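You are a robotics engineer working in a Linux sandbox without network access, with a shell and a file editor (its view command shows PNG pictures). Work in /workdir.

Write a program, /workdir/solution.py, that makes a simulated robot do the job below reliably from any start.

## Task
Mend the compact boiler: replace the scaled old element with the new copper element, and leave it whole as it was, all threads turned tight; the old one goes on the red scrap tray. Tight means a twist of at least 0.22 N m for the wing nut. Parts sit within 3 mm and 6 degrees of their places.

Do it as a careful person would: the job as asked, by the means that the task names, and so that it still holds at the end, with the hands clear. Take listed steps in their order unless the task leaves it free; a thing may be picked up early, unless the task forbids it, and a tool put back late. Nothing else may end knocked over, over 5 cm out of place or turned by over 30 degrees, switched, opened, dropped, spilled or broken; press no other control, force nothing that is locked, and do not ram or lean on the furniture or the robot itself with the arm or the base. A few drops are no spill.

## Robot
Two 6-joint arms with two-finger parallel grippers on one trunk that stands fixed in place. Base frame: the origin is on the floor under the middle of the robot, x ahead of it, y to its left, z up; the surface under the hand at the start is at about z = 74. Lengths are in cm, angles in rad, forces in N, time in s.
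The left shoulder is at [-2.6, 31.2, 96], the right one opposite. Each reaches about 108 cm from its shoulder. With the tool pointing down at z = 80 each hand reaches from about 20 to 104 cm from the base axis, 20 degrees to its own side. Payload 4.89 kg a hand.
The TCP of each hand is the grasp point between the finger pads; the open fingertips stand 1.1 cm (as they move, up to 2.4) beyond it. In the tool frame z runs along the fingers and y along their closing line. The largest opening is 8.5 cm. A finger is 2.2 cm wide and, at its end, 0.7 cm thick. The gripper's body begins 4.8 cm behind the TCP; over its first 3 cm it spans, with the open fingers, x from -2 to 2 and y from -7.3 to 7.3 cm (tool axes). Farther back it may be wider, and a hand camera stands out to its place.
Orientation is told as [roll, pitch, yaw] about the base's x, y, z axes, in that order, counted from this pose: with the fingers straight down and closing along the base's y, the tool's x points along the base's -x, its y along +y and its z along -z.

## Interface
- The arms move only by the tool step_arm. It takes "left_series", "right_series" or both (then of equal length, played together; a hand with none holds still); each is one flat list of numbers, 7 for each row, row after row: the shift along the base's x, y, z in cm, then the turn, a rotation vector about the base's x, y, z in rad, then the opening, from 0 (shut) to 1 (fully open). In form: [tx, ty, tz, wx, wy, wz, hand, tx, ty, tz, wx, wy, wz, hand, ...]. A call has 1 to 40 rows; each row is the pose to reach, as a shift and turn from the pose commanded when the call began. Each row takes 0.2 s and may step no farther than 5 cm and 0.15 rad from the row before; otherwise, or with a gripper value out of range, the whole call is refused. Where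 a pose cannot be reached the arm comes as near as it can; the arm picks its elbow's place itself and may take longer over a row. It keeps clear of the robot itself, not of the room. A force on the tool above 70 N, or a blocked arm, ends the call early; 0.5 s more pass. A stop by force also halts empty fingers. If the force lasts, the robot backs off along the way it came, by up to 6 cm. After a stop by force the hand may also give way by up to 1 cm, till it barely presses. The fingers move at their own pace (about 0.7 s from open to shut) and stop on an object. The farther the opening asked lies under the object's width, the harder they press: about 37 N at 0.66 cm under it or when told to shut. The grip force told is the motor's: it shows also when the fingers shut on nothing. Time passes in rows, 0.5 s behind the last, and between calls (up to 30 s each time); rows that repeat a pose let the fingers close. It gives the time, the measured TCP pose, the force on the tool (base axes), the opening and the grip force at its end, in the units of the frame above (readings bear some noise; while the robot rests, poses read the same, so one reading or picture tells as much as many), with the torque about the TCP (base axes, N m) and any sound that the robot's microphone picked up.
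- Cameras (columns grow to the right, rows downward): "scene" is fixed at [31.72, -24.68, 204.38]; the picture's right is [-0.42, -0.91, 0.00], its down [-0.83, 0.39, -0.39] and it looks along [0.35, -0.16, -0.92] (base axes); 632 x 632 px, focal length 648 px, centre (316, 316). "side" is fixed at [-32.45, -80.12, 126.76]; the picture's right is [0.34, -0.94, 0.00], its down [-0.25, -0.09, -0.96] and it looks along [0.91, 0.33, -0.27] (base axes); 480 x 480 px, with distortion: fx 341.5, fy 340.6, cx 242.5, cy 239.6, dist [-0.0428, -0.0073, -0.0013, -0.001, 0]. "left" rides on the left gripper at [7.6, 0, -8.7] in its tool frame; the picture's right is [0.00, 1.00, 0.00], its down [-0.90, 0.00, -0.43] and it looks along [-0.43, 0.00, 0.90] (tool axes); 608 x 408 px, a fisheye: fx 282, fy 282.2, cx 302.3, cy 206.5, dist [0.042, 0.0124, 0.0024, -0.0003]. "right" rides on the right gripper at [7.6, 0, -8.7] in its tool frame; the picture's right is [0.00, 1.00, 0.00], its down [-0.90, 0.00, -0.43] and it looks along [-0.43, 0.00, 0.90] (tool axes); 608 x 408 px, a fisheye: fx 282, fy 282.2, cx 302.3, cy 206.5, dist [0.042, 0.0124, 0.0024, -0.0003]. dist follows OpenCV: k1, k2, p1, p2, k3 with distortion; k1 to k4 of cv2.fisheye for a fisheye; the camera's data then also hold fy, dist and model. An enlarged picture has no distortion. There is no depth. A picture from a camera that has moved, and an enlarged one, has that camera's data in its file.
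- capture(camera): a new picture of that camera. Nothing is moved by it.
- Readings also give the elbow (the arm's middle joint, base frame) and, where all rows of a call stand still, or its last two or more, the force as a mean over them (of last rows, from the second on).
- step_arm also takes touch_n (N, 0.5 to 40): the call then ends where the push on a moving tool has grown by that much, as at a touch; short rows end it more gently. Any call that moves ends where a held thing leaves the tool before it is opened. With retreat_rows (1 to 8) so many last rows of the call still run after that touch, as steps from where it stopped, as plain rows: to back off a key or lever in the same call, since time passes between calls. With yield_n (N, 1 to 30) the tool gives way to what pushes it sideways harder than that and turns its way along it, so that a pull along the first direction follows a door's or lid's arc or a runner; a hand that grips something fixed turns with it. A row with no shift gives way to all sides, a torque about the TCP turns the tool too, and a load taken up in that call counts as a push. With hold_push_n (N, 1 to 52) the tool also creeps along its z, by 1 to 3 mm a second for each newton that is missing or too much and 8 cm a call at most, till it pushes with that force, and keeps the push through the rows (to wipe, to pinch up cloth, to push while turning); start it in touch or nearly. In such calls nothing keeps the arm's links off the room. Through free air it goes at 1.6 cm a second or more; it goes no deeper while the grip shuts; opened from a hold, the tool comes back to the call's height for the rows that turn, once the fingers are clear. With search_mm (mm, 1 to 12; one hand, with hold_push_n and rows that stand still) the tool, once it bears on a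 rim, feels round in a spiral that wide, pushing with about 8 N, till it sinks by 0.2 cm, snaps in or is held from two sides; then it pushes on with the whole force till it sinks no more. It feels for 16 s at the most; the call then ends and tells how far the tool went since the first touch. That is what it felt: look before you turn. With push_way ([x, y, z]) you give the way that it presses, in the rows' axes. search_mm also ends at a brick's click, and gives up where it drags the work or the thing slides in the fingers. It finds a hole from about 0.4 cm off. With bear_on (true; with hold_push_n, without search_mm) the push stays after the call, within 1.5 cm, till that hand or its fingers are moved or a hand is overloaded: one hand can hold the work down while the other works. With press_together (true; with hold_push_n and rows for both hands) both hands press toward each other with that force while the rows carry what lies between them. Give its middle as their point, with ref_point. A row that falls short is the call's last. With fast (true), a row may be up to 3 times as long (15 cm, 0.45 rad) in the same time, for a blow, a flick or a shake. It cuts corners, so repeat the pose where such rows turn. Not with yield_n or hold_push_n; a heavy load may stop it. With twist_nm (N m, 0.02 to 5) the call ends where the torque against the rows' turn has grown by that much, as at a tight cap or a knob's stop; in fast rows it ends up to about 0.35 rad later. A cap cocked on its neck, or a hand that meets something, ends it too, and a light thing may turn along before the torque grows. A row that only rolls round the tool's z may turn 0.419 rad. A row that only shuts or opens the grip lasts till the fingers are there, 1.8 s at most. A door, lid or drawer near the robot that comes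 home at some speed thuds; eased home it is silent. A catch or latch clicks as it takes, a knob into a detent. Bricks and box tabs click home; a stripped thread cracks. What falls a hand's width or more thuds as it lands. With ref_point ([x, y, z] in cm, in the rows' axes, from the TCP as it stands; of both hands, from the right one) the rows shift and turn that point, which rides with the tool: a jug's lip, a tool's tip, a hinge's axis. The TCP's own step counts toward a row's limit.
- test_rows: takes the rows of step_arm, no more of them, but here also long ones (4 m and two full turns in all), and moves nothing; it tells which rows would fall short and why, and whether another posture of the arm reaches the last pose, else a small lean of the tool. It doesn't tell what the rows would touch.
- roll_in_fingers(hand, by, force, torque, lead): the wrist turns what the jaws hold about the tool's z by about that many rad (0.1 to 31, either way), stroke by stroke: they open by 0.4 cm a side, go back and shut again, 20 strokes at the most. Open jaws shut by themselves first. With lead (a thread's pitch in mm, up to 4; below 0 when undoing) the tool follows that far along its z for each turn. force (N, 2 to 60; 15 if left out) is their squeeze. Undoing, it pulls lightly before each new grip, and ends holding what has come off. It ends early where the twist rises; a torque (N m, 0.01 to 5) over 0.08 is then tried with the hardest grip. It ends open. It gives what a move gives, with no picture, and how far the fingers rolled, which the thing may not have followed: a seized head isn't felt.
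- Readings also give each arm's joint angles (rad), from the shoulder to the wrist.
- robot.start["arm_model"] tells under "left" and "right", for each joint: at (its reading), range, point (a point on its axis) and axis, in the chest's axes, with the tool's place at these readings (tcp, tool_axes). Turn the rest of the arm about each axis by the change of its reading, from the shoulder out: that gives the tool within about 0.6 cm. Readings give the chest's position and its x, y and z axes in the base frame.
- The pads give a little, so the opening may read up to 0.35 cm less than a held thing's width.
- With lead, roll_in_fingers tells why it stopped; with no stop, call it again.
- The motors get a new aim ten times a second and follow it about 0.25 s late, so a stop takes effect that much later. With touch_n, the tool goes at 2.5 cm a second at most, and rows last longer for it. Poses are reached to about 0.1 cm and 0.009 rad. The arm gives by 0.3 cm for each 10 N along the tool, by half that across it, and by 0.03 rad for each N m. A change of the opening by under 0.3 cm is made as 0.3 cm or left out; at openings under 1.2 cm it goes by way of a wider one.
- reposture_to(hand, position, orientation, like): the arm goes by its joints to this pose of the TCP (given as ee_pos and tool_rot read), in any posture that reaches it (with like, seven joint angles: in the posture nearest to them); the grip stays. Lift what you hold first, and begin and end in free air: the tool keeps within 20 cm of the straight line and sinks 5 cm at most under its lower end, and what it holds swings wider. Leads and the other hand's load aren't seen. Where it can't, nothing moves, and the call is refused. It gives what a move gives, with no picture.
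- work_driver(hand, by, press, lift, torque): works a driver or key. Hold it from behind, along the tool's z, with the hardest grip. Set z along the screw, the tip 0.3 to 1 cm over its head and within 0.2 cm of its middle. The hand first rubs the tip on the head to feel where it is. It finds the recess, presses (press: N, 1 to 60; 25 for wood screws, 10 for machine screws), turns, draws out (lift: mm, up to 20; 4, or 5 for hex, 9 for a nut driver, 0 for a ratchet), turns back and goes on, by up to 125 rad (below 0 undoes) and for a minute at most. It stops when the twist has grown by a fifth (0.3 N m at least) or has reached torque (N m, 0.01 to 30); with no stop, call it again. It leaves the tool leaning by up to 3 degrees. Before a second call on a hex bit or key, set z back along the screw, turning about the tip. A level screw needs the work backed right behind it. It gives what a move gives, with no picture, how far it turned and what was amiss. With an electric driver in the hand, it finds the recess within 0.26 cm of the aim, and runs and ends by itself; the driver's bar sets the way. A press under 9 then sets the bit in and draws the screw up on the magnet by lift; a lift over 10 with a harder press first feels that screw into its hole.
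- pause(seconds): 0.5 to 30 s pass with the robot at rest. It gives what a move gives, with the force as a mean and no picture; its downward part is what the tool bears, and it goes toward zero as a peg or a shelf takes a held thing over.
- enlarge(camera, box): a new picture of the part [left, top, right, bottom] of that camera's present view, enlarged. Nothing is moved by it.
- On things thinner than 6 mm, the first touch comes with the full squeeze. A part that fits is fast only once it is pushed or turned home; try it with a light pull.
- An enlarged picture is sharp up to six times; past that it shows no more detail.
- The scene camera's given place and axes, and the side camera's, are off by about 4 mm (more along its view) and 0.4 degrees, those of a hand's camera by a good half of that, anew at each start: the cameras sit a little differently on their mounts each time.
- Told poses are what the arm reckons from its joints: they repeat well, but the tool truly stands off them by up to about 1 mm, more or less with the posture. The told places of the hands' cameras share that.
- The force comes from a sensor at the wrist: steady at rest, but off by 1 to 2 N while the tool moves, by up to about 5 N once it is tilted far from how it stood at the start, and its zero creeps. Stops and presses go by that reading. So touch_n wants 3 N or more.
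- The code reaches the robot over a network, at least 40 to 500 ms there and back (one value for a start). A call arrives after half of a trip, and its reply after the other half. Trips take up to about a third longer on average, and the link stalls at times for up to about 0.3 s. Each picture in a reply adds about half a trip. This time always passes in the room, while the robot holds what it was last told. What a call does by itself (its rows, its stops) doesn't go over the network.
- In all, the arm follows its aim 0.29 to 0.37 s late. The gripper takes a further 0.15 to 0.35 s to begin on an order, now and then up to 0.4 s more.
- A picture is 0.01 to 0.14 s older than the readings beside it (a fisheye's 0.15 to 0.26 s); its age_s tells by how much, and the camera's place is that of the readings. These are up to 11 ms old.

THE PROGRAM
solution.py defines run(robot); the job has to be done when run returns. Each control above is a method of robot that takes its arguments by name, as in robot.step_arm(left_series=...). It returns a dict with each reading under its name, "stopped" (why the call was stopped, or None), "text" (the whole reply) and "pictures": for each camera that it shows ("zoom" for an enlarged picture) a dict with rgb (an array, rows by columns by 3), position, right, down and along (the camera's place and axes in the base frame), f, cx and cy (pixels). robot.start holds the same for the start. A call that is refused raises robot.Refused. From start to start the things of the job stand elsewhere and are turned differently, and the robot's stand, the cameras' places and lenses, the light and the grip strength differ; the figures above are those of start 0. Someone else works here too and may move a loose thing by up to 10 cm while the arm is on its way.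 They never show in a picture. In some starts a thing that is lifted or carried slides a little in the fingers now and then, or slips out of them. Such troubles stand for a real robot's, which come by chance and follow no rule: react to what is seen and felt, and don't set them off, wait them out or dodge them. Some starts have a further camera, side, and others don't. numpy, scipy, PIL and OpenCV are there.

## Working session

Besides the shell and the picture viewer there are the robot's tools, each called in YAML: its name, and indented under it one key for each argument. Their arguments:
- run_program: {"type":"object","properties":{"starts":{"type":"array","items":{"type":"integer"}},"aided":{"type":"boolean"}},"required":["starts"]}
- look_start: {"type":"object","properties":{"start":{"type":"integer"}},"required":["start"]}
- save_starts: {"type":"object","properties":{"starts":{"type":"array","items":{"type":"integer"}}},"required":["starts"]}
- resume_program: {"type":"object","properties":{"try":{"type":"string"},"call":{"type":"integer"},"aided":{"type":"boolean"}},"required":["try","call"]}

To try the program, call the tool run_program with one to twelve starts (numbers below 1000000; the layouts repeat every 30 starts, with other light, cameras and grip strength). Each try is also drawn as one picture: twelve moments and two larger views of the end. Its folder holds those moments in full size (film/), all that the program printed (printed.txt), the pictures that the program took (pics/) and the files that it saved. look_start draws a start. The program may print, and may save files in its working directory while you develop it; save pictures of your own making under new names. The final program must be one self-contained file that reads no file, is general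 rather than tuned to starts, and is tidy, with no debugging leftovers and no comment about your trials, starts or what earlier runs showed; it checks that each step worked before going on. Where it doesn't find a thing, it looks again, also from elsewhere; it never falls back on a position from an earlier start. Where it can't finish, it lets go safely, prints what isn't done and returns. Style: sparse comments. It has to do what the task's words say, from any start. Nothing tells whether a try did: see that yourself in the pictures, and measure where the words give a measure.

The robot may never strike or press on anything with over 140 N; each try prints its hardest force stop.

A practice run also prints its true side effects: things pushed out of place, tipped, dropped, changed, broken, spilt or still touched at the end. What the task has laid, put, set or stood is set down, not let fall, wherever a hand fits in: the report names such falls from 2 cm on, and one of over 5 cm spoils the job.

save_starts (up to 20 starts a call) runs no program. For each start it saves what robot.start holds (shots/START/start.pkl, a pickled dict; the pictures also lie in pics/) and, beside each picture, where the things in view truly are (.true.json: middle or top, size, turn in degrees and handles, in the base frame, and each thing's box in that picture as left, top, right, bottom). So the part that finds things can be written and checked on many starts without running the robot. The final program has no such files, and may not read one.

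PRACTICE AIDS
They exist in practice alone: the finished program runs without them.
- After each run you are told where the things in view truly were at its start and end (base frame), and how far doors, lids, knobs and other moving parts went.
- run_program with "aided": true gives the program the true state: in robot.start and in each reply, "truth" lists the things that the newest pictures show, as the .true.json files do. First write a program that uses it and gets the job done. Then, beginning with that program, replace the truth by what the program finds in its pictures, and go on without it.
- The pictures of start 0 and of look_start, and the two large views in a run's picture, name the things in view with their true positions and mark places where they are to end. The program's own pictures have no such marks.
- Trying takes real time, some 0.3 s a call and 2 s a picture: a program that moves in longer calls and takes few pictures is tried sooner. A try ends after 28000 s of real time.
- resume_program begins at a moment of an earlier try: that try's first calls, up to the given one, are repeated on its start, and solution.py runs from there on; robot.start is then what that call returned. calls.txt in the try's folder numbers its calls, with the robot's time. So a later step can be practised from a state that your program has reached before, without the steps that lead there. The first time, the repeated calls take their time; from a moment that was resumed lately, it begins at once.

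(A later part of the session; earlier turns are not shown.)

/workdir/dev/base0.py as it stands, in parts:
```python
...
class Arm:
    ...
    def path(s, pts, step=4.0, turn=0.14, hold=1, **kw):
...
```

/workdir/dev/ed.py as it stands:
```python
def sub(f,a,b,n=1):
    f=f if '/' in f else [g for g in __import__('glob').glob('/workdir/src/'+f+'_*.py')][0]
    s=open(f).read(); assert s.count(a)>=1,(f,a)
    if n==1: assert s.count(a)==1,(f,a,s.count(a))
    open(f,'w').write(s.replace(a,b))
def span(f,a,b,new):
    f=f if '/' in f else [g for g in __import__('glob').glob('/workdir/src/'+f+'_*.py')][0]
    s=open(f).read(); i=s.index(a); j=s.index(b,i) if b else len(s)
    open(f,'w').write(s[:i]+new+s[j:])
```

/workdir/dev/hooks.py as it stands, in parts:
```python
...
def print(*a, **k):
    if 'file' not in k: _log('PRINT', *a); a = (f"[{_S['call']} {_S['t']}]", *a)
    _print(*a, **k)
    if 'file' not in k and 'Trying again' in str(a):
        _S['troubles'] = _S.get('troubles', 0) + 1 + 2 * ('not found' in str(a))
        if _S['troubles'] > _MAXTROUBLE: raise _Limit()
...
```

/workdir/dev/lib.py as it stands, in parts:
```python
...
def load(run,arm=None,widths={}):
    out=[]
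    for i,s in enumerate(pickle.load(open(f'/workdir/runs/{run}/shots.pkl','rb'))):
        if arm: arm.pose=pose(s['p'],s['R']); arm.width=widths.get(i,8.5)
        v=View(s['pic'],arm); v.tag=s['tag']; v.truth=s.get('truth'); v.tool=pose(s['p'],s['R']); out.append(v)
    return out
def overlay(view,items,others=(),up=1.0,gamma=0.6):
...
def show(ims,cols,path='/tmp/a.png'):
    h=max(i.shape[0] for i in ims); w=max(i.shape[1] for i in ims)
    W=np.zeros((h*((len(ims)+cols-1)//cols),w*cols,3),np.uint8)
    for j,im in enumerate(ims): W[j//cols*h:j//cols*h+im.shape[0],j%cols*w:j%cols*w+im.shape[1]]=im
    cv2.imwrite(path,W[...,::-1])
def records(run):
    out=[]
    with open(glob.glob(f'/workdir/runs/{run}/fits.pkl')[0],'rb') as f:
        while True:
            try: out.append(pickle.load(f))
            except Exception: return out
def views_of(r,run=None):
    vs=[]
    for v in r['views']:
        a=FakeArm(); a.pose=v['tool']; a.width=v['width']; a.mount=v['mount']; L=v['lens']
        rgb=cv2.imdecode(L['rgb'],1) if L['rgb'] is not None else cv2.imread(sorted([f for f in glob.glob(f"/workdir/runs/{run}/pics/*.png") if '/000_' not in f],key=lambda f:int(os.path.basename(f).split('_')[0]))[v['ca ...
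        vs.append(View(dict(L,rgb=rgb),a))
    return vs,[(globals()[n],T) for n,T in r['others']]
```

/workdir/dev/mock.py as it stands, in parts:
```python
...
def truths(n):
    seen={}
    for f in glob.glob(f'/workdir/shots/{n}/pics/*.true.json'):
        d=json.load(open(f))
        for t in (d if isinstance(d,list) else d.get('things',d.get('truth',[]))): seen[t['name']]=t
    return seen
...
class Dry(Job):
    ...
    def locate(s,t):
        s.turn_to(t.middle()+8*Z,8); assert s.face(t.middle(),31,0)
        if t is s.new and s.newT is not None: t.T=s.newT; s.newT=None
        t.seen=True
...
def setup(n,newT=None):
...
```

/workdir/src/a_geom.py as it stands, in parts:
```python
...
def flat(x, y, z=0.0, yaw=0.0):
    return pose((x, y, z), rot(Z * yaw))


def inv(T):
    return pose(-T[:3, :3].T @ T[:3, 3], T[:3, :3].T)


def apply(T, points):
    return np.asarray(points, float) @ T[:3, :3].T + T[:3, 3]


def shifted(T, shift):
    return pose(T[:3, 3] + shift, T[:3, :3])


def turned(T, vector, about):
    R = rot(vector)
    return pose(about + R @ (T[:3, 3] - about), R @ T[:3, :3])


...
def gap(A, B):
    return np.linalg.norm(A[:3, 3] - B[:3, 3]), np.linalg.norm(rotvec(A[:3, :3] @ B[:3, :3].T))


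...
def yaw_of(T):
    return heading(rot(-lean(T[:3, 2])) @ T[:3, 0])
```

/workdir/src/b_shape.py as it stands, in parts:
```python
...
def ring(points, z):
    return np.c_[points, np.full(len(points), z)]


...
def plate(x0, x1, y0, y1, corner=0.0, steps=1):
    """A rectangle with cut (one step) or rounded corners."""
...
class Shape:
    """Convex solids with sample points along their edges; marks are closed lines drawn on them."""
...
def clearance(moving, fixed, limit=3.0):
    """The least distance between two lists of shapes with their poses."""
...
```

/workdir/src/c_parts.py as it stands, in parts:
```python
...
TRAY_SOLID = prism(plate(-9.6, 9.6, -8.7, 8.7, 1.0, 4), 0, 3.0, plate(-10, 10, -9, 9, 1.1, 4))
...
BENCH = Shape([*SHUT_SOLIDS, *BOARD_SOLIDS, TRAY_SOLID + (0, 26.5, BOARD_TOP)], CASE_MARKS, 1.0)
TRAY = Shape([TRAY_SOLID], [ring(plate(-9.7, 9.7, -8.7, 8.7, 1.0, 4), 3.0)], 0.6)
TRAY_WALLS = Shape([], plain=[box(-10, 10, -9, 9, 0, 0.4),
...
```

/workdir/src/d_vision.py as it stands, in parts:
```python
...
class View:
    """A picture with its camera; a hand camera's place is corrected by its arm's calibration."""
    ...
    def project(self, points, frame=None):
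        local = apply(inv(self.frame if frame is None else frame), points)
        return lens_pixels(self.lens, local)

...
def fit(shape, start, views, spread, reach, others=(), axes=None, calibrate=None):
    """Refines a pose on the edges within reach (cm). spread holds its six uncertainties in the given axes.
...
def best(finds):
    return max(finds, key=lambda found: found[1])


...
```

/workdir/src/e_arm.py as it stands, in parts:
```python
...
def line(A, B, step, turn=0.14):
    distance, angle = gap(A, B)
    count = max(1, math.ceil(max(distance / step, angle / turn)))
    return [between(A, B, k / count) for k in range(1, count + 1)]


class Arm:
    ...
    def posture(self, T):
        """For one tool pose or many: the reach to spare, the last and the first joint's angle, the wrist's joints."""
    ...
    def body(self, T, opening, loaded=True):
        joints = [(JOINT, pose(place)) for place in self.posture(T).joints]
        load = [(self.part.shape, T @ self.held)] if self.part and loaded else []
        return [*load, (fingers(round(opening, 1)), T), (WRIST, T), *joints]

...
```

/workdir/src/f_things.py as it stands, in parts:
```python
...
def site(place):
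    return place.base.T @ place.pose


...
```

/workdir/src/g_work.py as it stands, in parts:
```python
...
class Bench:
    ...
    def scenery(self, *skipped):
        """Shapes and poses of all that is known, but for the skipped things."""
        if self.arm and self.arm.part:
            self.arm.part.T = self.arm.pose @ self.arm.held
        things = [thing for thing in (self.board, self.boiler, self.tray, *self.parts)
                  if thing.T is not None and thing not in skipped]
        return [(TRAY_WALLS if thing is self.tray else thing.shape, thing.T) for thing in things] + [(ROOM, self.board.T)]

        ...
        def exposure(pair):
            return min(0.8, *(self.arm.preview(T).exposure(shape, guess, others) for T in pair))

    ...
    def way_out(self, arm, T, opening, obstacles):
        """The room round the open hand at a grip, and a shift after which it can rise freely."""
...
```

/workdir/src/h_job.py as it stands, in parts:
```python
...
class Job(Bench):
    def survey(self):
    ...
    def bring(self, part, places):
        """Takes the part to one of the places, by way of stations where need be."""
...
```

View /workdir/runs/016_start7/film.png

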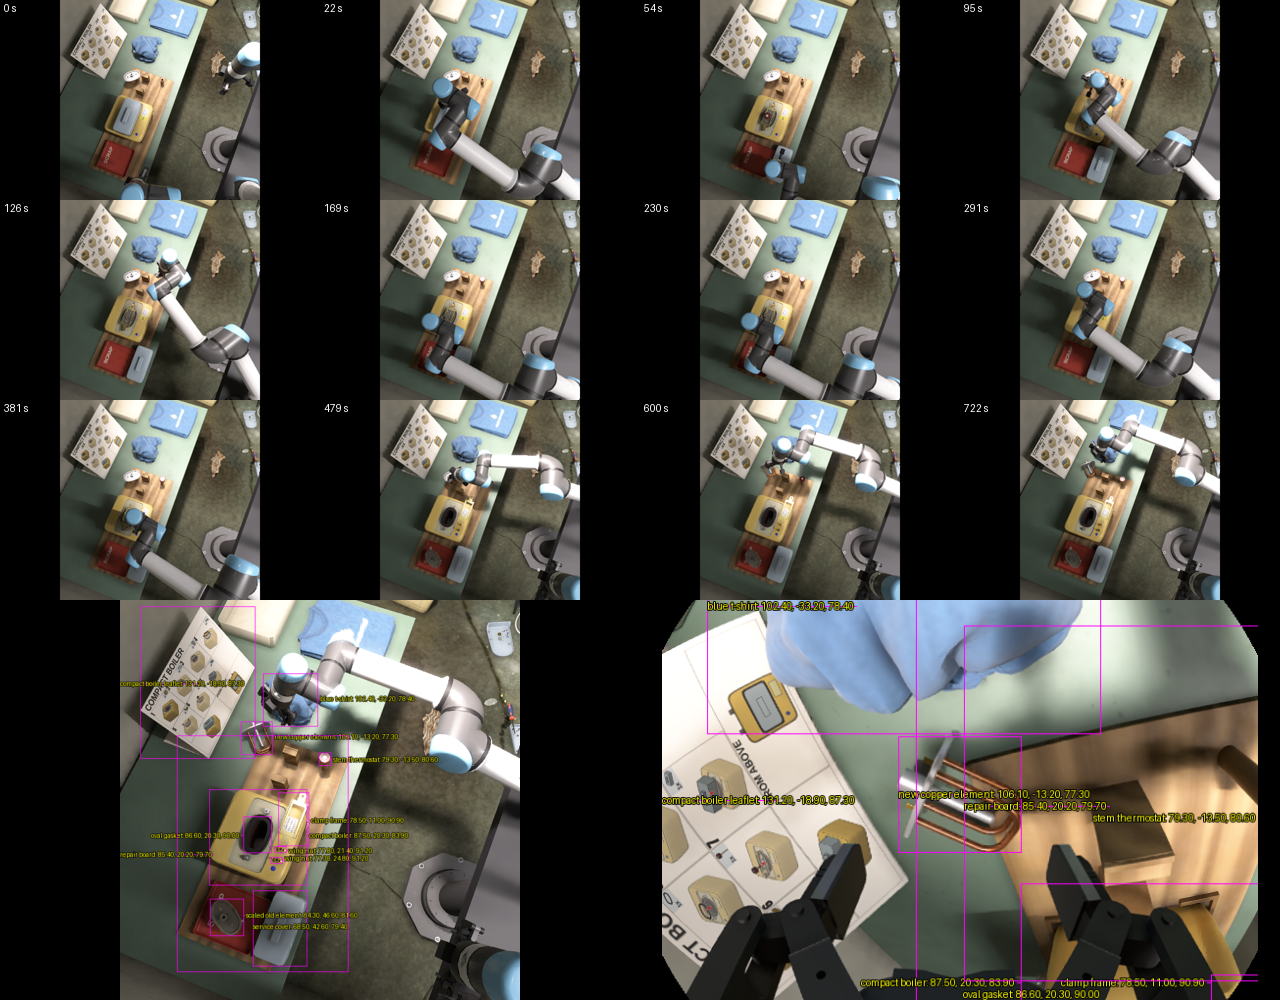

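```bash
cd /workdir && cat dev/t_plan.py; grep -v " n=" runs/016_start13/log.txt | awk '/^\[ 2[6-9][0-9] |^\[ 4[0-9][0-9] /' | cut -c1-210 | grep -v "check boiler"; grep -E "^\[ 2(6[7-9]|7[0-3]) .* n=" runs/016_start13/log.txt | cut -c1-220
```

```text
import sys,time; sys.path.insert(0,'dev')
import mock; from mock import *
def stable(shape,com):
    h=ConvexHull(shape.hull); out=[]
    for eq,sx in zip(h.equations,h.simplices):
        n=eq[:3]; on=shape.hull[np.abs(shape.hull@n+eq[3])<0.01]; R=rot(-lean(-n)) if n[2]<0.999 else rot(X*math.pi)
        P=(on@R.T)[:,:2].astype(np.float32); c=R@com
        m=cv2.pointPolygonTest(cv2.convexHull(P),tuple(map(float,c[:2])),True)
        if m>0.04*abs(com@n+eq[3]) and not any(np.allclose(R,o,atol=0.02) for o in out): out.append(R)
    return out
COM={'thermostat':(0,0,0.2),'left wing nut':(0,0,0.8),'clamp frame':(0,0,0.4),'new element':(0,0,-1.8),'cover':(0,0,4)}
def case(name,seed,tl=None):
    rng=np.random.default_rng(seed); n=int(rng.integers(15)); j,B=setup(n); j.survey(); j.find(j.new)
    part=[p for p in j.parts if p.name==name][0]
    order=[j.cover,j.thermostat,*j.nuts,j.frame,j.old,j.new]
    if tilt(j.new.T)<0.5 and np.linalg.norm((j.new.T-j.tube.T)[:2,3])<9: j.new.T=site(j.new.spots[3])
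    for p in order[:order.index(part)]:
        p.T=site(j.scrap[0] if p is j.old else p.spots[2*(p is j.nuts[1])]); p.fixed=False
    Rs=[rot(Y*1.36),rot(Y*math.pi)] if name=='thermostat' else stable(part.shape,np.array(COM[name]))
    tilts=sorted({round(tilt(R),1) for R in Rs}); tl=tl if tl is not None else tilts[seed%len(tilts)]
    Rs=[R for R in Rs if round(tilt(R),1)==tl]; R=Rs[rng.integers(len(Rs))]
    while True:
        xy=rng.uniform((-17,-10),(3,10)) if 'nut' in name else rng.uniform((-18,-42),(10,14)); g=j.ground(apply(B,[(*xy,0)]),part)[0]
        T=pose(g)@part.standing(rot(Z*rng.uniform(0,7))@R); P=apply(T,part.shape.hull); P=P[P[:,2]<g[2]+0.1]
        if np.ptp(j.ground(P,part)[:,2])<0.1 and clearance([(part.shape,shifted(T,Z*0.3))],j.scenery(part))>0.1 and (g[2]>90.1 or g[2]<80 or seed%3==0): break
    part.T,part.fixed=T,False; t0=time.time()
    try: j.bring(part,part.seats if part is j.new else part.spots); r='ok'
    except (Trouble,AssertionError) as e: r='FAIL '+str(e)
    print(f'{name} seed {seed} layout {n} at {xy.round(1)} z {g[2]:.0f} tilt {tl} moves {j.moves}: {r} cpu {time.time()-t0:.0f}',flush=True)
    return j
_put=Dry.put; Dry.moves=0
def put(s,p): s.moves+=1; _put(s,p)
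Dry.put=put
if __name__=='__main__':
    mock.VERB=len(sys.argv)>4
    for seed in range(int(sys.argv[2]),int(sys.argv[3])): case(sys.argv[1],seed)
[ 265  703.0] >> tighten right wing nut
[ 265  703.0] >> pick right wing nut (1.47, 0.0)
[ 267  705.5] check right wing nut: seen 0.79 at [-8.6   1.94 90.2 ] yaw -89.4 moved [-0.08 -0.03  0.  ] ERR [0.12 0.01 0.05] yaw 0.0 tilt 0.0/0 
[ 272  713.1] PRINT Trying again: the right wing nut slipped out of the fingers.
[ 274  717.0] >> tighten right wing nut
[ 274  717.0] >> locate right wing nut
[ 276  720.6] scan right wing nut cpu 2 0.51 [ 0.63  8.43 91.38] t0.07 | 0.50 [-8.67  2.12 91.33] t0.12 | 0.50 [-8.67  2.12 91.33] t0.12 | 0.50 [ 0.64  8.44 91.36] t0.07 ERR [ 0.89  0.2  -0.82] yaw -0.4 tilt 4.
[ 280  739.0] measure right wing nut cpu 1  
[ 282  748.3] scan right wing nut cpu 2 0.69 [-8.55  2.18 91.2 ] t0.02 | 0.69 [-8.55  2.18 91.2 ] t0.02 | 0.54 [ 1.28  7.57 90.69] t0.10 | 0.44 [-8.62  2.3  91.31] t0.35 ERR [ 0.09 -0.02  0.  ] yaw 0.3 tilt 1.4
[ 286  765.8] measure right wing nut cpu 1 0.60 [-8.66  2.21 91.24] t0.01 | 0.59 [-8.67  2.22 91.22] t0.01 | 0.59 [-8.65  2.21 91.25] t0.01 | 0.59 [-8.65  2.21 91.25] t0.01 ERR [0.02 0.06 0.04] yaw 0.0 tilt 0.6
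[ 286  765.8] >> pick right wing nut (1.47, 0.0)
[ 288  773.5] check right wing nut: seen 0.85 at [-8.61  2.1  90.2 ] yaw -92.5 moved [-0.01 -0.12  0.  ] ERR [-0.   -0.06  0.06] yaw -0.1 tilt 0.0/0 
[ 293  781.3] >> put ('boiler', array([ 0. , -7.8, 91.1]), 0.0)
[ 293  781.3] >> lower ('boiler', array([ 0. , -7.8, 91.1]), 0.0)
[ 295  787.1] check_grip right wing nut: seen 0.80 at [ 0.   -7.69 94.5 ] yaw 120.3 moved [-0.05  0.09  0.01] ERR [-0.01  0.05  0.06] yaw -0.3 tilt 0.4/0 
[ 299  791.7] << lower True height 0.8 ERR [-0.02  0.07  0.06] yaw -0.2 tilt 0.1/0
[ 400 1028.7] check cover: seen 0.49 at [-0.06 -0.15 89.4 ] yaw 0.5 moved [-0.13 -0.04  0.  ] ERR [-0.11 -0.05 -0.02] yaw -0.1 tilt 0.0/0 
[ 402 1032.4] check scrap tray: seen 0.41 at [-0.14 26.52 75.2 ] yaw 0.2 moved [0.09 0.02 0.  ] ERR [-0.02  0.06  0.  ] yaw -0.4 tilt 0.0/0 
[ 402 1032.4] >> locate scrap tray
[ 404 1034.6] scan scrap tray cpu 4 0.41 [-0.22 26.32 76.89] t0.00 | 0.41 [-0.22 26.32 76.89] t0.00 | 0.41 [-0.22 26.32 76.89] t0.00 | 0.41 [-0.22 26.32 76.89] t0.00 ERR [-0.19 -0.06  0.19] yaw -0.7 tilt 0.0/0
[ 408 1046.4] measure scrap tray cpu 2 0.23 [-0.2  26.38 76.84] t0.00 | 0.22 [-0.2  26.38 76.84] t0.00 | 0.22 [-0.2  26.38 76.84] t0.00 | 0.19 [ 5.49 27.25 74.81] t0.00 ERR [-0.14 -0.02  0.14] yaw -0.4 tilt 0.0
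[ 410 1056.6] scan scrap tray cpu 4 0.33 [-0.31 26.5  76.92] t0.00 | 0.32 [-0.13 26.57 76.68] t0.00 | 0.32 [-0.33 26.49 76.95] t0.00 | 0.32 [-0.34 26.5  76.96] t0.00 ERR [-0.17  0.14  0.22] yaw -0.5 tilt 0.0/0
[ 412 1068.5] scan scrap tray cpu 4 0.40 [ 0.03 26.42 76.81] t0.00 | 0.40 [ 0.03 26.42 76.81] t0.00 | 0.40 [ 0.03 26.42 76.81] t0.00 | 0.40 [ 0.03 26.42 76.81] t0.00 ERR [ 0.07 -0.12  0.11] yaw -0.6 tilt 0.0/0
[ 416 1083.5] measure scrap tray cpu 2 0.20 [-0.21 26.38 76.82] t0.00 | 0.20 [-0.21 26.38 76.82] t0.00 | 0.20 [-0.21 26.38 76.82] t0.00 | 0.19 [-1.09 27.25 74.87] t0.00 ERR [-0.15 -0.01  0.12] yaw -0.4 tilt 0.0
[ 418 1090.8] scan scrap tray cpu 4 0.27 [ 0.29 27.07 75.25] t0.00 | 0.27 [ 4.72 26.65 75.55] t0.00 | 0.27 [ 4.73 26.66 75.53] t0.00 | 0.27 [ 4.73 26.66 75.53] t0.00 ERR [ 0.65  0.29 -1.45] yaw 89.4 tilt 0.0/0
[ 425 1117.1] calibrate boiler: seen 0.45 at [-0.16 -0.03  0.  ] yaw -0.0 moved [-0.26  0.07  0.  ] ERR [-1.19  0.76  0.3 ] yaw -0.6 tilt 0.0/0 [ 0.03  0.21 -0.07 -0.12 -0.09  0.76]
[ 427 1123.1] scan scrap tray cpu 4 0.40 [-0.4  26.39 76.88] t0.00 | 0.40 [-0.4  26.39 76.88] t0.00 | 0.40 [-0.4  26.39 76.88] t0.00 | 0.40 [-0.4  26.39 76.88] t0.00 ERR [-0.3   0.09  0.18] yaw -0.7 tilt 0.0/0
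[ 431 1136.5] measure scrap tray cpu 2 0.29 [-0.23 26.45 76.75] t0.00 | 0.29 [-0.23 26.45 76.75] t0.00 | 0.18 [ 4.63 27.83 75.06] t0.00 | 0.15 [-0.24 21.28 76.74] t0.00 ERR [-0.12  0.05  0.05] yaw -0.7 tilt 0.0
[ 434 1153.3] scan scrap tray cpu 3 0.36 [-0.03 26.34 76.85] t0.00 | 0.26 [-1.63  2.03 89.74] t0.00 | 0.25 [ 7.66 18.43 75.81] t0.00 | 0.21 [-2.52  8.6  90.37] t0.00 ERR [-0.02 -0.15  0.15] yaw -0.6 tilt 0.0/0
[ 438 1164.4] measure scrap tray cpu 2 0.22 [-0.22 26.39 76.82] t0.00 | 0.22 [-0.22 26.39 76.82] t0.00 | 0.22 [-0.22 26.39 76.82] t0.00 | 0.19 [-0.72 27.2  74.93] t0.00 ERR [-0.15 -0.01  0.12] yaw -0.4 tilt 0.0
[ 440 1171.9] scan scrap tray cpu 3 0.47 [-0.37 27.71 74.73] t0.00 | 0.47 [-0.31 27.76 74.71] t0.00 | 0.39 [-0.22 26.3  76.97] t0.00 | 0.39 [-0.22 26.3  76.97] t0.00 ERR [ 0.43  1.18 -1.97] yaw 89.6 tilt 0.0/0
[ 444 1183.5] measure scrap tray cpu 2 0.17 [ 0.62 27.42 74.19] t0.00 | 0.17 [ 0.63 27.44 74.17] t0.00 | 0.15 [-0.09 26.24 77.05] t0.00 | 0.15 [-0.09 26.24 77.05] t0.00 ERR [ 1.11  0.41 -2.51] yaw 89.3 tilt 0.0
[ 446 1191.6] scan scrap tray cpu 3 0.23 [  2.27 -22.94  83.33] t0.00 | 0.22 [  2.68 -23.06  82.65] t0.00 | 0.22 [  2.68 -23.06  82.65] t0.00 | 0.21 [  5.28 -28.58  74.42] t0.00 
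[ 448 1198.4] scan scrap tray cpu 3 0.17 [-26.8   -7.51  75.46] t0.00 | 0.17 [-13.82 -24.25  81.27] t0.00 | 0.17 [-13.82 -24.25  81.27] t0.00 | 0.17 [-13.82 -24.24  81.27] t0.00 
[ 450 1205.8] scan scrap tray cpu 3 0.28 [ -1.42 -33.11  87.91] t0.00 | 0.28 [ -1.42 -33.11  87.91] t0.00 | 0.21 [  5.33 -29.02  74.24] t0.00 | 0.21 [ 23.23 -24.89  75.54] t0.00 
[ 452 1212.6] scan scrap tray cpu 3 0.20 [ -9.05 -23.19  76.32] t0.00 | 0.20 [ -9.05 -23.18  76.32] t0.00 | 0.20 [ -8.09 -22.29  76.46] t0.00 | 0.18 [ -8.51 -24.55  78.87] t0.00 
[ 454 1219.9] scan scrap tray cpu 3 0.27 [ -5.09 -48.85  76.74] t0.00 | 0.26 [ -4.21 -48.76  76.6 ] t0.00 | 0.24 [ -6.07 -49.88  76.78] t0.00 | 0.19 [  9.   -48.76  76.65] t0.00 
[ 456 1226.2] scan scrap tray cpu 3 0.18 [-14.27 -49.48  75.8 ] t0.00 | 0.13 [-15.   -53.21  82.  ] t0.00 | 0.12 [-13.82 -62.35  81.3 ] t0.00 | 0.11 [-13.49 -50.38  78.96] t0.00 
[ 456 1226.2] PRINT Trying again: the scrap tray was not found.
[ 459 1238.8] check scrap tray: seen 0.48 at [-0.19 26.48 75.2 ] yaw 0.2 moved [0.03 0.02 0.  ] ERR [-0.08  0.05  0.  ] yaw -0.4 tilt 0.0/0 
[ 461 1241.3] check old element: seen 0.39 at [-2.63 24.66 84.79] yaw -1.4 moved [-0.05  0.    0.  ] ERR [-0.11 -0.07  0.1 ] yaw -1.0 tilt 0.0/1 
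[ 462 1248.7] PRINT The boiler is mended.
[ 268  707.0]    r n=2  p=[-8.61  1.92 95.17] r=[-0.   -0.   -0.56] f=[-0.4 -0.3 -0.6] tz=-0.01 w=2.88 g=0.1 
[ 269  708.5]    r n=4 {'touch_n': 6} p=[-8.64  2.   93.58] r=[-0.    0.   -0.56] f=[-1.8 -1.3 -0.2] tz=-0.03 w=2.88 g=0.0 
[ 270  709.6]    r n=2 {'touch_n': 6} p=[-8.59  1.92 92.81] r=[ 0.01  0.   -0.55] f=[-0.9 -0.2  0.1] tz=-0.02 w=2.88 g=0.1 
[ 271  711.0]    r n=1  p=[-8.59  1.92 92.79] r=[ 0.01  0.   -0.55] f=[-0.8  0.2  0.2] tz=-0.03 w=1.48 g=50.0 
[ 272  713.1]    r n=9  p=[-8.6   1.92 95.81] r=[ 0.01  0.   -0.55] f=[-0.8 -0.6 -1.2] tz=-0.02 w=0.0 g=39.9 stopped in row 9 (right hand): the held thing left the tool; the commanded pose is now the measured one
[ 273  714.5]    r n=1  p=[-8.6   1.92 95.8 ] r=[ 0.01  0.   -0.55] f=[-0.5 -1.  -1.2] tz=-0.03 w=2.8 g=0.1 
```

```bash
cd /workdir && cat > /tmp/v1.py <<'E'
import sys; sys.path.insert(0,'dev')
from lib import *
ims=[]
for run,calls in (('016_start13',(402,408,431,461)),):
    R=records(run)
    for r in R:
        if r['call'] in calls:
            vs,oth=views_of(r,run)
            for v in vs: ims.append(overlay(v,[(globals()[r['shape']],r['T'])],oth,up=600/v.rgb.shape[1],gamma=0.7))
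show(ims,3)
E
python /tmp/v1.py; grep -h "check scrap" runs/01[3-6]*/log.txt | cut -c1-60
```

```text
[ 138  378.6] check scrap tray: seen 0.71 at [-0.09 26.46 75
[ 147  453.5] check scrap tray: seen 0.57 at [-0.04 26.74 75
[ 158  445.0] check scrap tray: seen 0.65 at [ 0.04 26.52 75
[ 140  415.2] check scrap tray: seen 0.68 at [-0.06 26.56 75
[ 367  952.3] check scrap tray: seen 0.66 at [-0.08 26.56 75
[ 142  443.3] check scrap tray: seen 0.66 at [-0.1  26.53 75
[ 357  978.7] check scrap tray: seen 0.67 at [-0.13 26.53 75
[ 157  435.4] check scrap tray: seen 0.52 at [-0.2  26.45 75
[ 402 1032.4] check scrap tray: seen 0.41 at [-0.14 26.52 75
[ 459 1238.8] check scrap tray: seen 0.48 at [-0.19 26.48 75
[ 140  430.4] check scrap tray: seen 0.64 at [ 0.04 26.56 75
```

View /tmp/a.png

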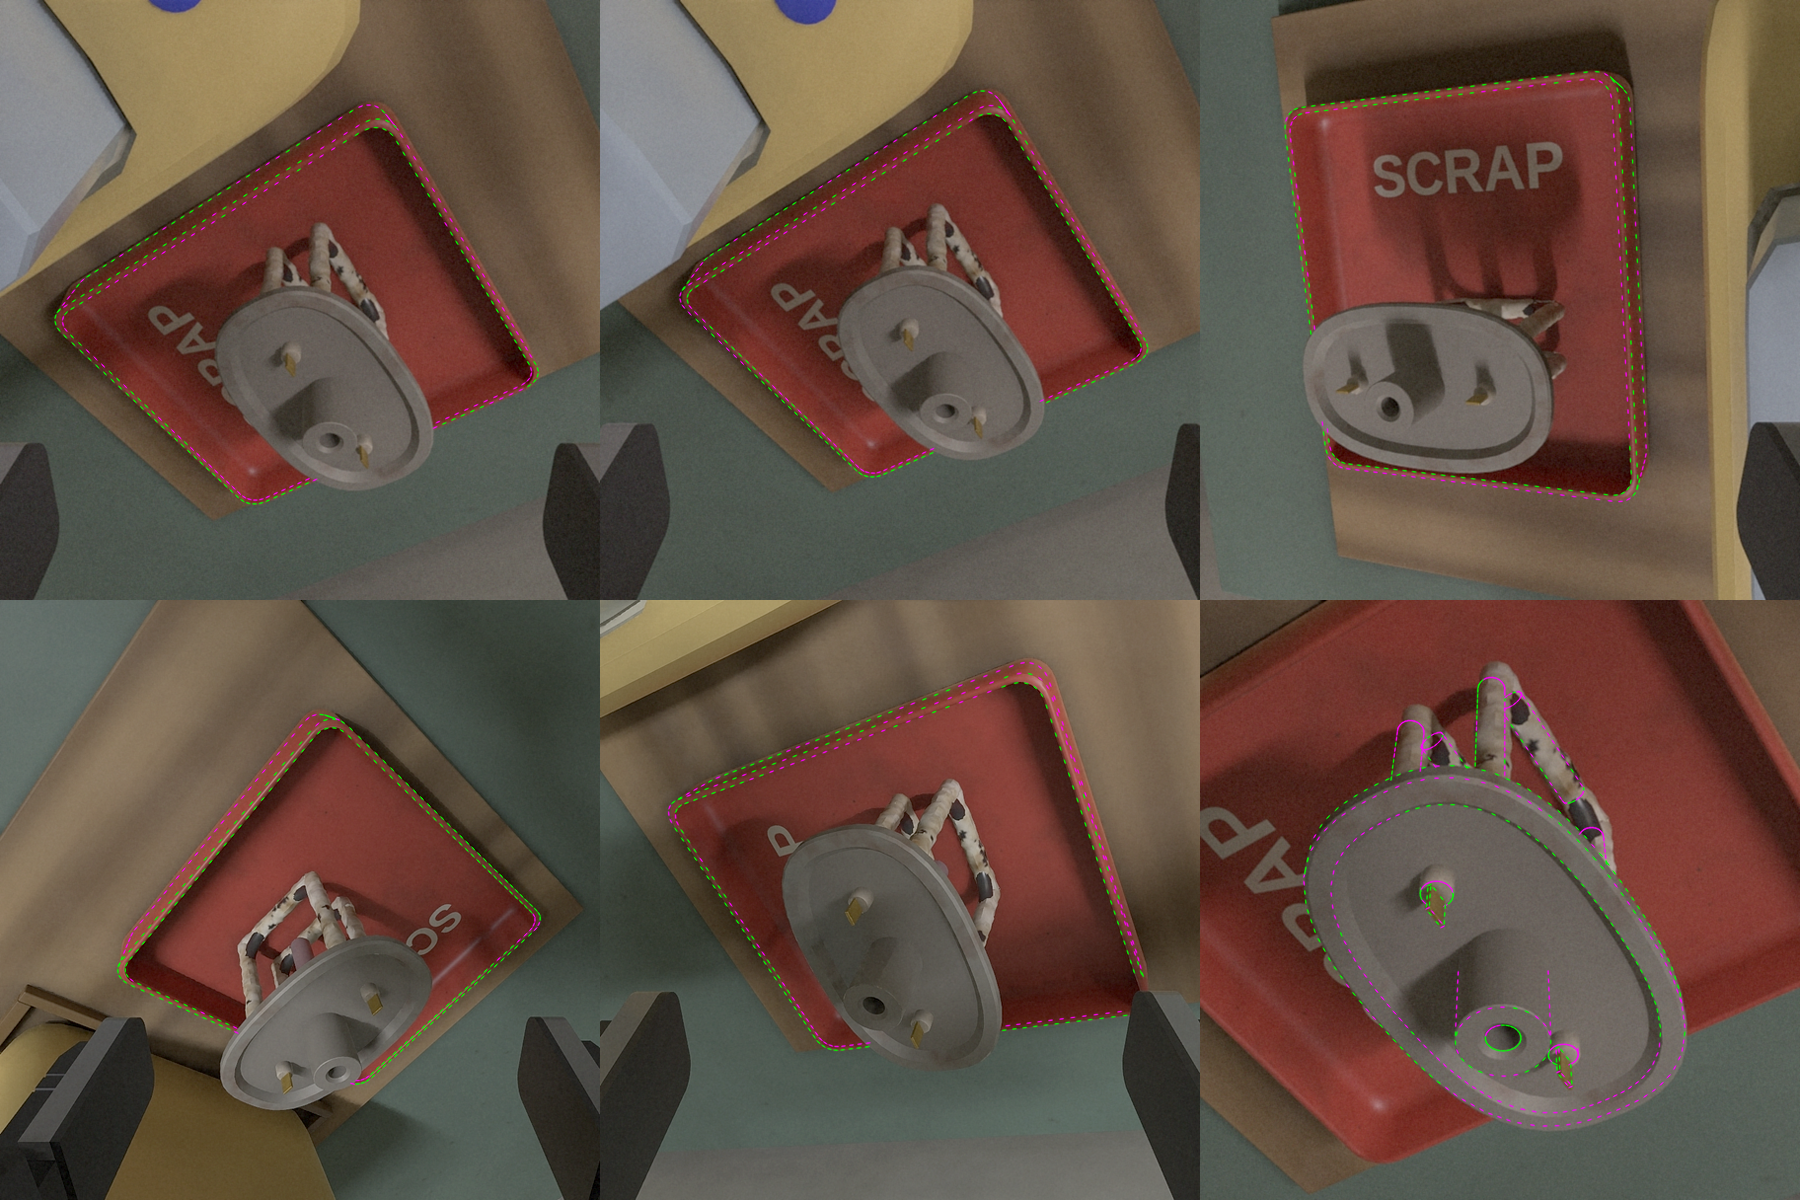

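```bash
cd /workdir && PYTHONPATH=dev python - <<'E'
from ed import *
sub('c',"TRAY = Shape([TRAY_SOLID], [ring(plate(-9.7, 9.7, -8.7, 8.7, 1.0, 4), 3.0)], 0.6)","TRAY = Shape([TRAY_SOLID])")
E
cat > dev/t_thresh.py <<'E'
import sys; sys.path.insert(0,'dev')
from lib import *
rng=np.random.default_rng(0); S=collections.defaultdict(lambda:([],[]))
for run in sys.argv[1:]:
    run=os.path.basename(run)
    for r in records(run):
        if r['kind'] not in('check','check_grip'): continue
        sh=globals()[r['shape']]; k=(r['shape'],r['kind'])
        if r['kind']=='check_grip': S[k][0].append(r['seen']); continue
        vs,oth=views_of(r,run); S[k][0].append(fit(sh,r['T'],vs,[.6,.6,0,0,0,.15],.6,oth)[1])
        a=rng.uniform(0,7); T=shifted(turned(r['T'],Z*rng.uniform(-.5,.5),r['T'][:3,3]),rng.uniform(2.5,5)*np.array([math.cos(a),math.sin(a),0]))
        T,s=best(fit(sh,T,vs,[z,z,0,0,0,.15],z,oth) for z in(.6,1.2))
        if gap(T,r['T'])[0]>1 and vs[0].exposure(sh,T,oth)>0.12: S[k][1].append(s)
for k,(t,f) in sorted(S.items()): print(k,len(t),'true',np.sort(t)[:5].round(2),np.median(t).round(2),'false',np.sort(f)[::-1][:5].round(2),np.median(f).round(2) if f else '')
E
python dev/t_thresh.py runs/015* runs/016*
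```

```text
('BOILER', 'check') 35 true [0.55 0.56 0.58 0.58 0.59] 0.62 false [0.23 0.21 0.21 0.19 0.18] 0.13
('COVER', 'check') 16 true [0.35 0.36 0.37 0.37 0.49] 0.51 false [0.16 0.15 0.12 0.11 0.1 ] 0.09
('COVER', 'check_grip') 8 true [0.57 0.6  0.6  0.6  0.61] 0.61 false [] 
('ELEMENT', 'check') 24 true [0.29 0.3  0.35 0.38 0.39] 0.57 false [0.18 0.17 0.17 0.16 0.15] 0.12
('ELEMENT', 'check_grip') 11 true [0.36 0.53 0.6  0.66 0.66] 0.66 false [] 
('FRAME', 'check') 14 true [0.48 0.49 0.49 0.5  0.57] 0.59 false [0.23 0.22 0.15 0.15 0.15] 0.12
('FRAME', 'check_grip') 7 true [0.58 0.59 0.61 0.62 0.64] 0.62 false [] 
('NUT', 'check') 41 true [0.77 0.78 0.78 0.79 0.79] 0.84 false [0.47 0.42 0.41 0.41 0.38] 0.28
('NUT', 'check_grip') 16 true [0.73 0.74 0.75 0.75 0.76] 0.79 false [] 
('SOCKET', 'check') 5 true [0.84 0.89 0.89 0.9  0.9 ] 0.89 false [0.3  0.2  0.18 0.14 0.13] 0.18
('THERMOSTAT', 'check') 16 true [0.6  0.63 0.64 0.65 0.65] 0.68 false [0.31 0.27 0.25 0.24 0.21] 0.17
('THERMOSTAT', 'check_grip') 8 true [0.73 0.74 0.76 0.77 0.77] 0.77 false [] 
('TRAY', 'check') 8 true [0.5  0.51 0.69 0.78 0.84] 0.81 false [0.19 0.17 0.16 0.15 0.15] 0.15
```

```bash
cd /workdir && cat > dev/t_case.py <<'E'
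"""t_case.py run layout : replays the planner on the last measured pose of a run"""
import sys,time; sys.path.insert(0,'dev')
import mock; from mock import *
def state(run,n):
    r=[r for r in records(run) if r['kind']=='measure'][-1]
    j,B=setup(n); j.survey(); j.locate(j.new); part=[p for p in j.parts if p.name==r['name']][0]
    order=[j.cover,j.thermostat,*j.nuts,j.frame,j.old,j.new]
    for p in order[:order.index(part)]:
        p.T=site(j.scrap[0] if p is j.old else p.spots[2*(p is j.nuts[1])]); p.fixed=False
    part.T,part.fixed=B@inv(r['board'])@r['T'],False
    return j,part
def why(j,part,ways):
    oth=j.scenery(part); C=collections.defaultdict(list)
    for arm in j.arms:
        for g in ways:
            T=part.T@g.pose; p=arm.posture(T); h=arm.posture(shifted(T,3*Z)); l=math.acos(-T[2,2])
            if l>1.62: continue
            k='spin' if not p.free else 'reach' if h.slack<0 else 'low' if min(x[2] for x in p.joints)<79 else None
            if not k:
                b=arm.body(T,g.opening,False); cs=[(clearance(b,[o],0.8),i) for i,o in enumerate([(part.shape,part.T),*oth])]
                k='ok' if j.way_out(arm,T,g.opening,[(part.shape,part.T),*oth])[0]>0.03 else 'out' if min(cs)[0]>0.03 else f'hit{min(cs)[1]}'
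            C[arm.side,round(g.width,1),k].append(round(l,2))
    for k,v in sorted(C.items()): print(k,len(v),min(v),max(v))
if __name__=='__main__':
    j,part=state(sys.argv[1],int(sys.argv[2])); print(inv(j.board.T)@part.T)
    why(j,part,part.grips)
    try: j.bring(part,part.seats)
    except Trouble as e: print(e)
E
python dev/t_case.py 016_start7 7
```

```text
[[  0.063   0.718   0.694  18.523]
 [ -0.033   0.696  -0.717 -37.386]
 [ -0.997   0.022   0.068  77.697]
 [  0.      0.      0.      1.   ]]
('left', 0.5, 'reach') 46 0.07 1.55
('left', 0.5, 'spin') 8 1.29 1.59
('left', 2.2, 'reach') 196 0.9 1.61
('left', 2.2, 'spin') 12 0.9 1.5
('left', 3.5, 'reach') 66 1.52 1.62
('left', 3.5, 'spin') 86 1.56 1.61
('left', 6.7, 'reach') 52 0.06 1.6
('left', 6.7, 'spin') 8 1.15 1.6
('right', 0.5, 'hit10') 12 0.7 1.14
('right', 0.5, 'low') 2 1.29 1.29
('right', 0.5, 'reach') 35 0.07 1.59
('right', 0.5, 'spin') 5 1.1 1.59
('right', 2.2, 'reach') 193 0.9 1.61
('right', 2.2, 'spin') 15 1.0 1.53
('right', 3.5, 'low') 6 1.6 1.61
('right', 3.5, 'reach') 98 1.52 1.61
('right', 3.5, 'spin') 48 1.55 1.62
('right', 6.7, 'reach') 58 0.06 1.6
('right', 6.7, 'spin') 2 1.6 1.6
no hand can move the new element
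```

```bash
cd /workdir && cat > /tmp/v4.py <<'E'
import sys; sys.path.insert(0,'dev')
import mock; from mock import *
ims=[]
for n in range(15):
    tr=truths(n); B=flat(*tr['service cover']['centre'][:2],0,math.radians(tr['service cover']['yaw']+90))
    st=pickle.load(open(f'shots/{n}/start.pkl','rb')); v=View(st['pictures']['scene'])
    s=3; xs=np.arange(65,-35,-1/s); ys=np.arange(55,-95,-1/s)
    P=np.array([(x,y,74.) for x in xs for y in ys]); px=v.project(apply(B,P)).reshape(len(xs),len(ys),2).astype(np.float32)
    im=cv2.remap(v.rgb,px,None,cv2.INTER_LINEAR); im=(255*(im/255.)**.7).astype(np.uint8)
    for x in range(-20,61,20): cv2.line(im,(0,(65-x)*s),(im.shape[1],(65-x)*s),(255,255,0),1)
    for y in range(-80,41,20): cv2.line(im,((55-y)*s,0),((55-y)*s,im.shape[0]),(255,255,0),1)
    ims.append(im); print(n,B[:2,3],round(math.degrees(yaw_of(B))),[k for k in tr if k not in('service cover','new copper element','scrap tray','red scrap tray')])
show(ims,4)
E
python /tmp/v4.py
```

```text
0 [ 80.9 -31.1] -35 []
1 [87.7 20.6] 3 []
2 [82.7 -0.9] -13 []
3 [ 82.4 -11.9] -12 ['blue t-shirt']
4 [80.8 11. ] -2 []
5 [84.9 17.5] -2 []
6 [81.6 23.2] 9 []
7 [86.6 20.3] 5 []
8 [80.  25.2] 2 ['compact boiler']
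9 [ 84.  -22.5] -31 []
10 [81.6 -6.5] -15 []
11 [88.4 15.8] -9 []
12 [81.2 11.4] 3 ['compact boiler']
13 [ 87.7 -20. ] -32 []
14 [84.8 20.1] -6 []
```

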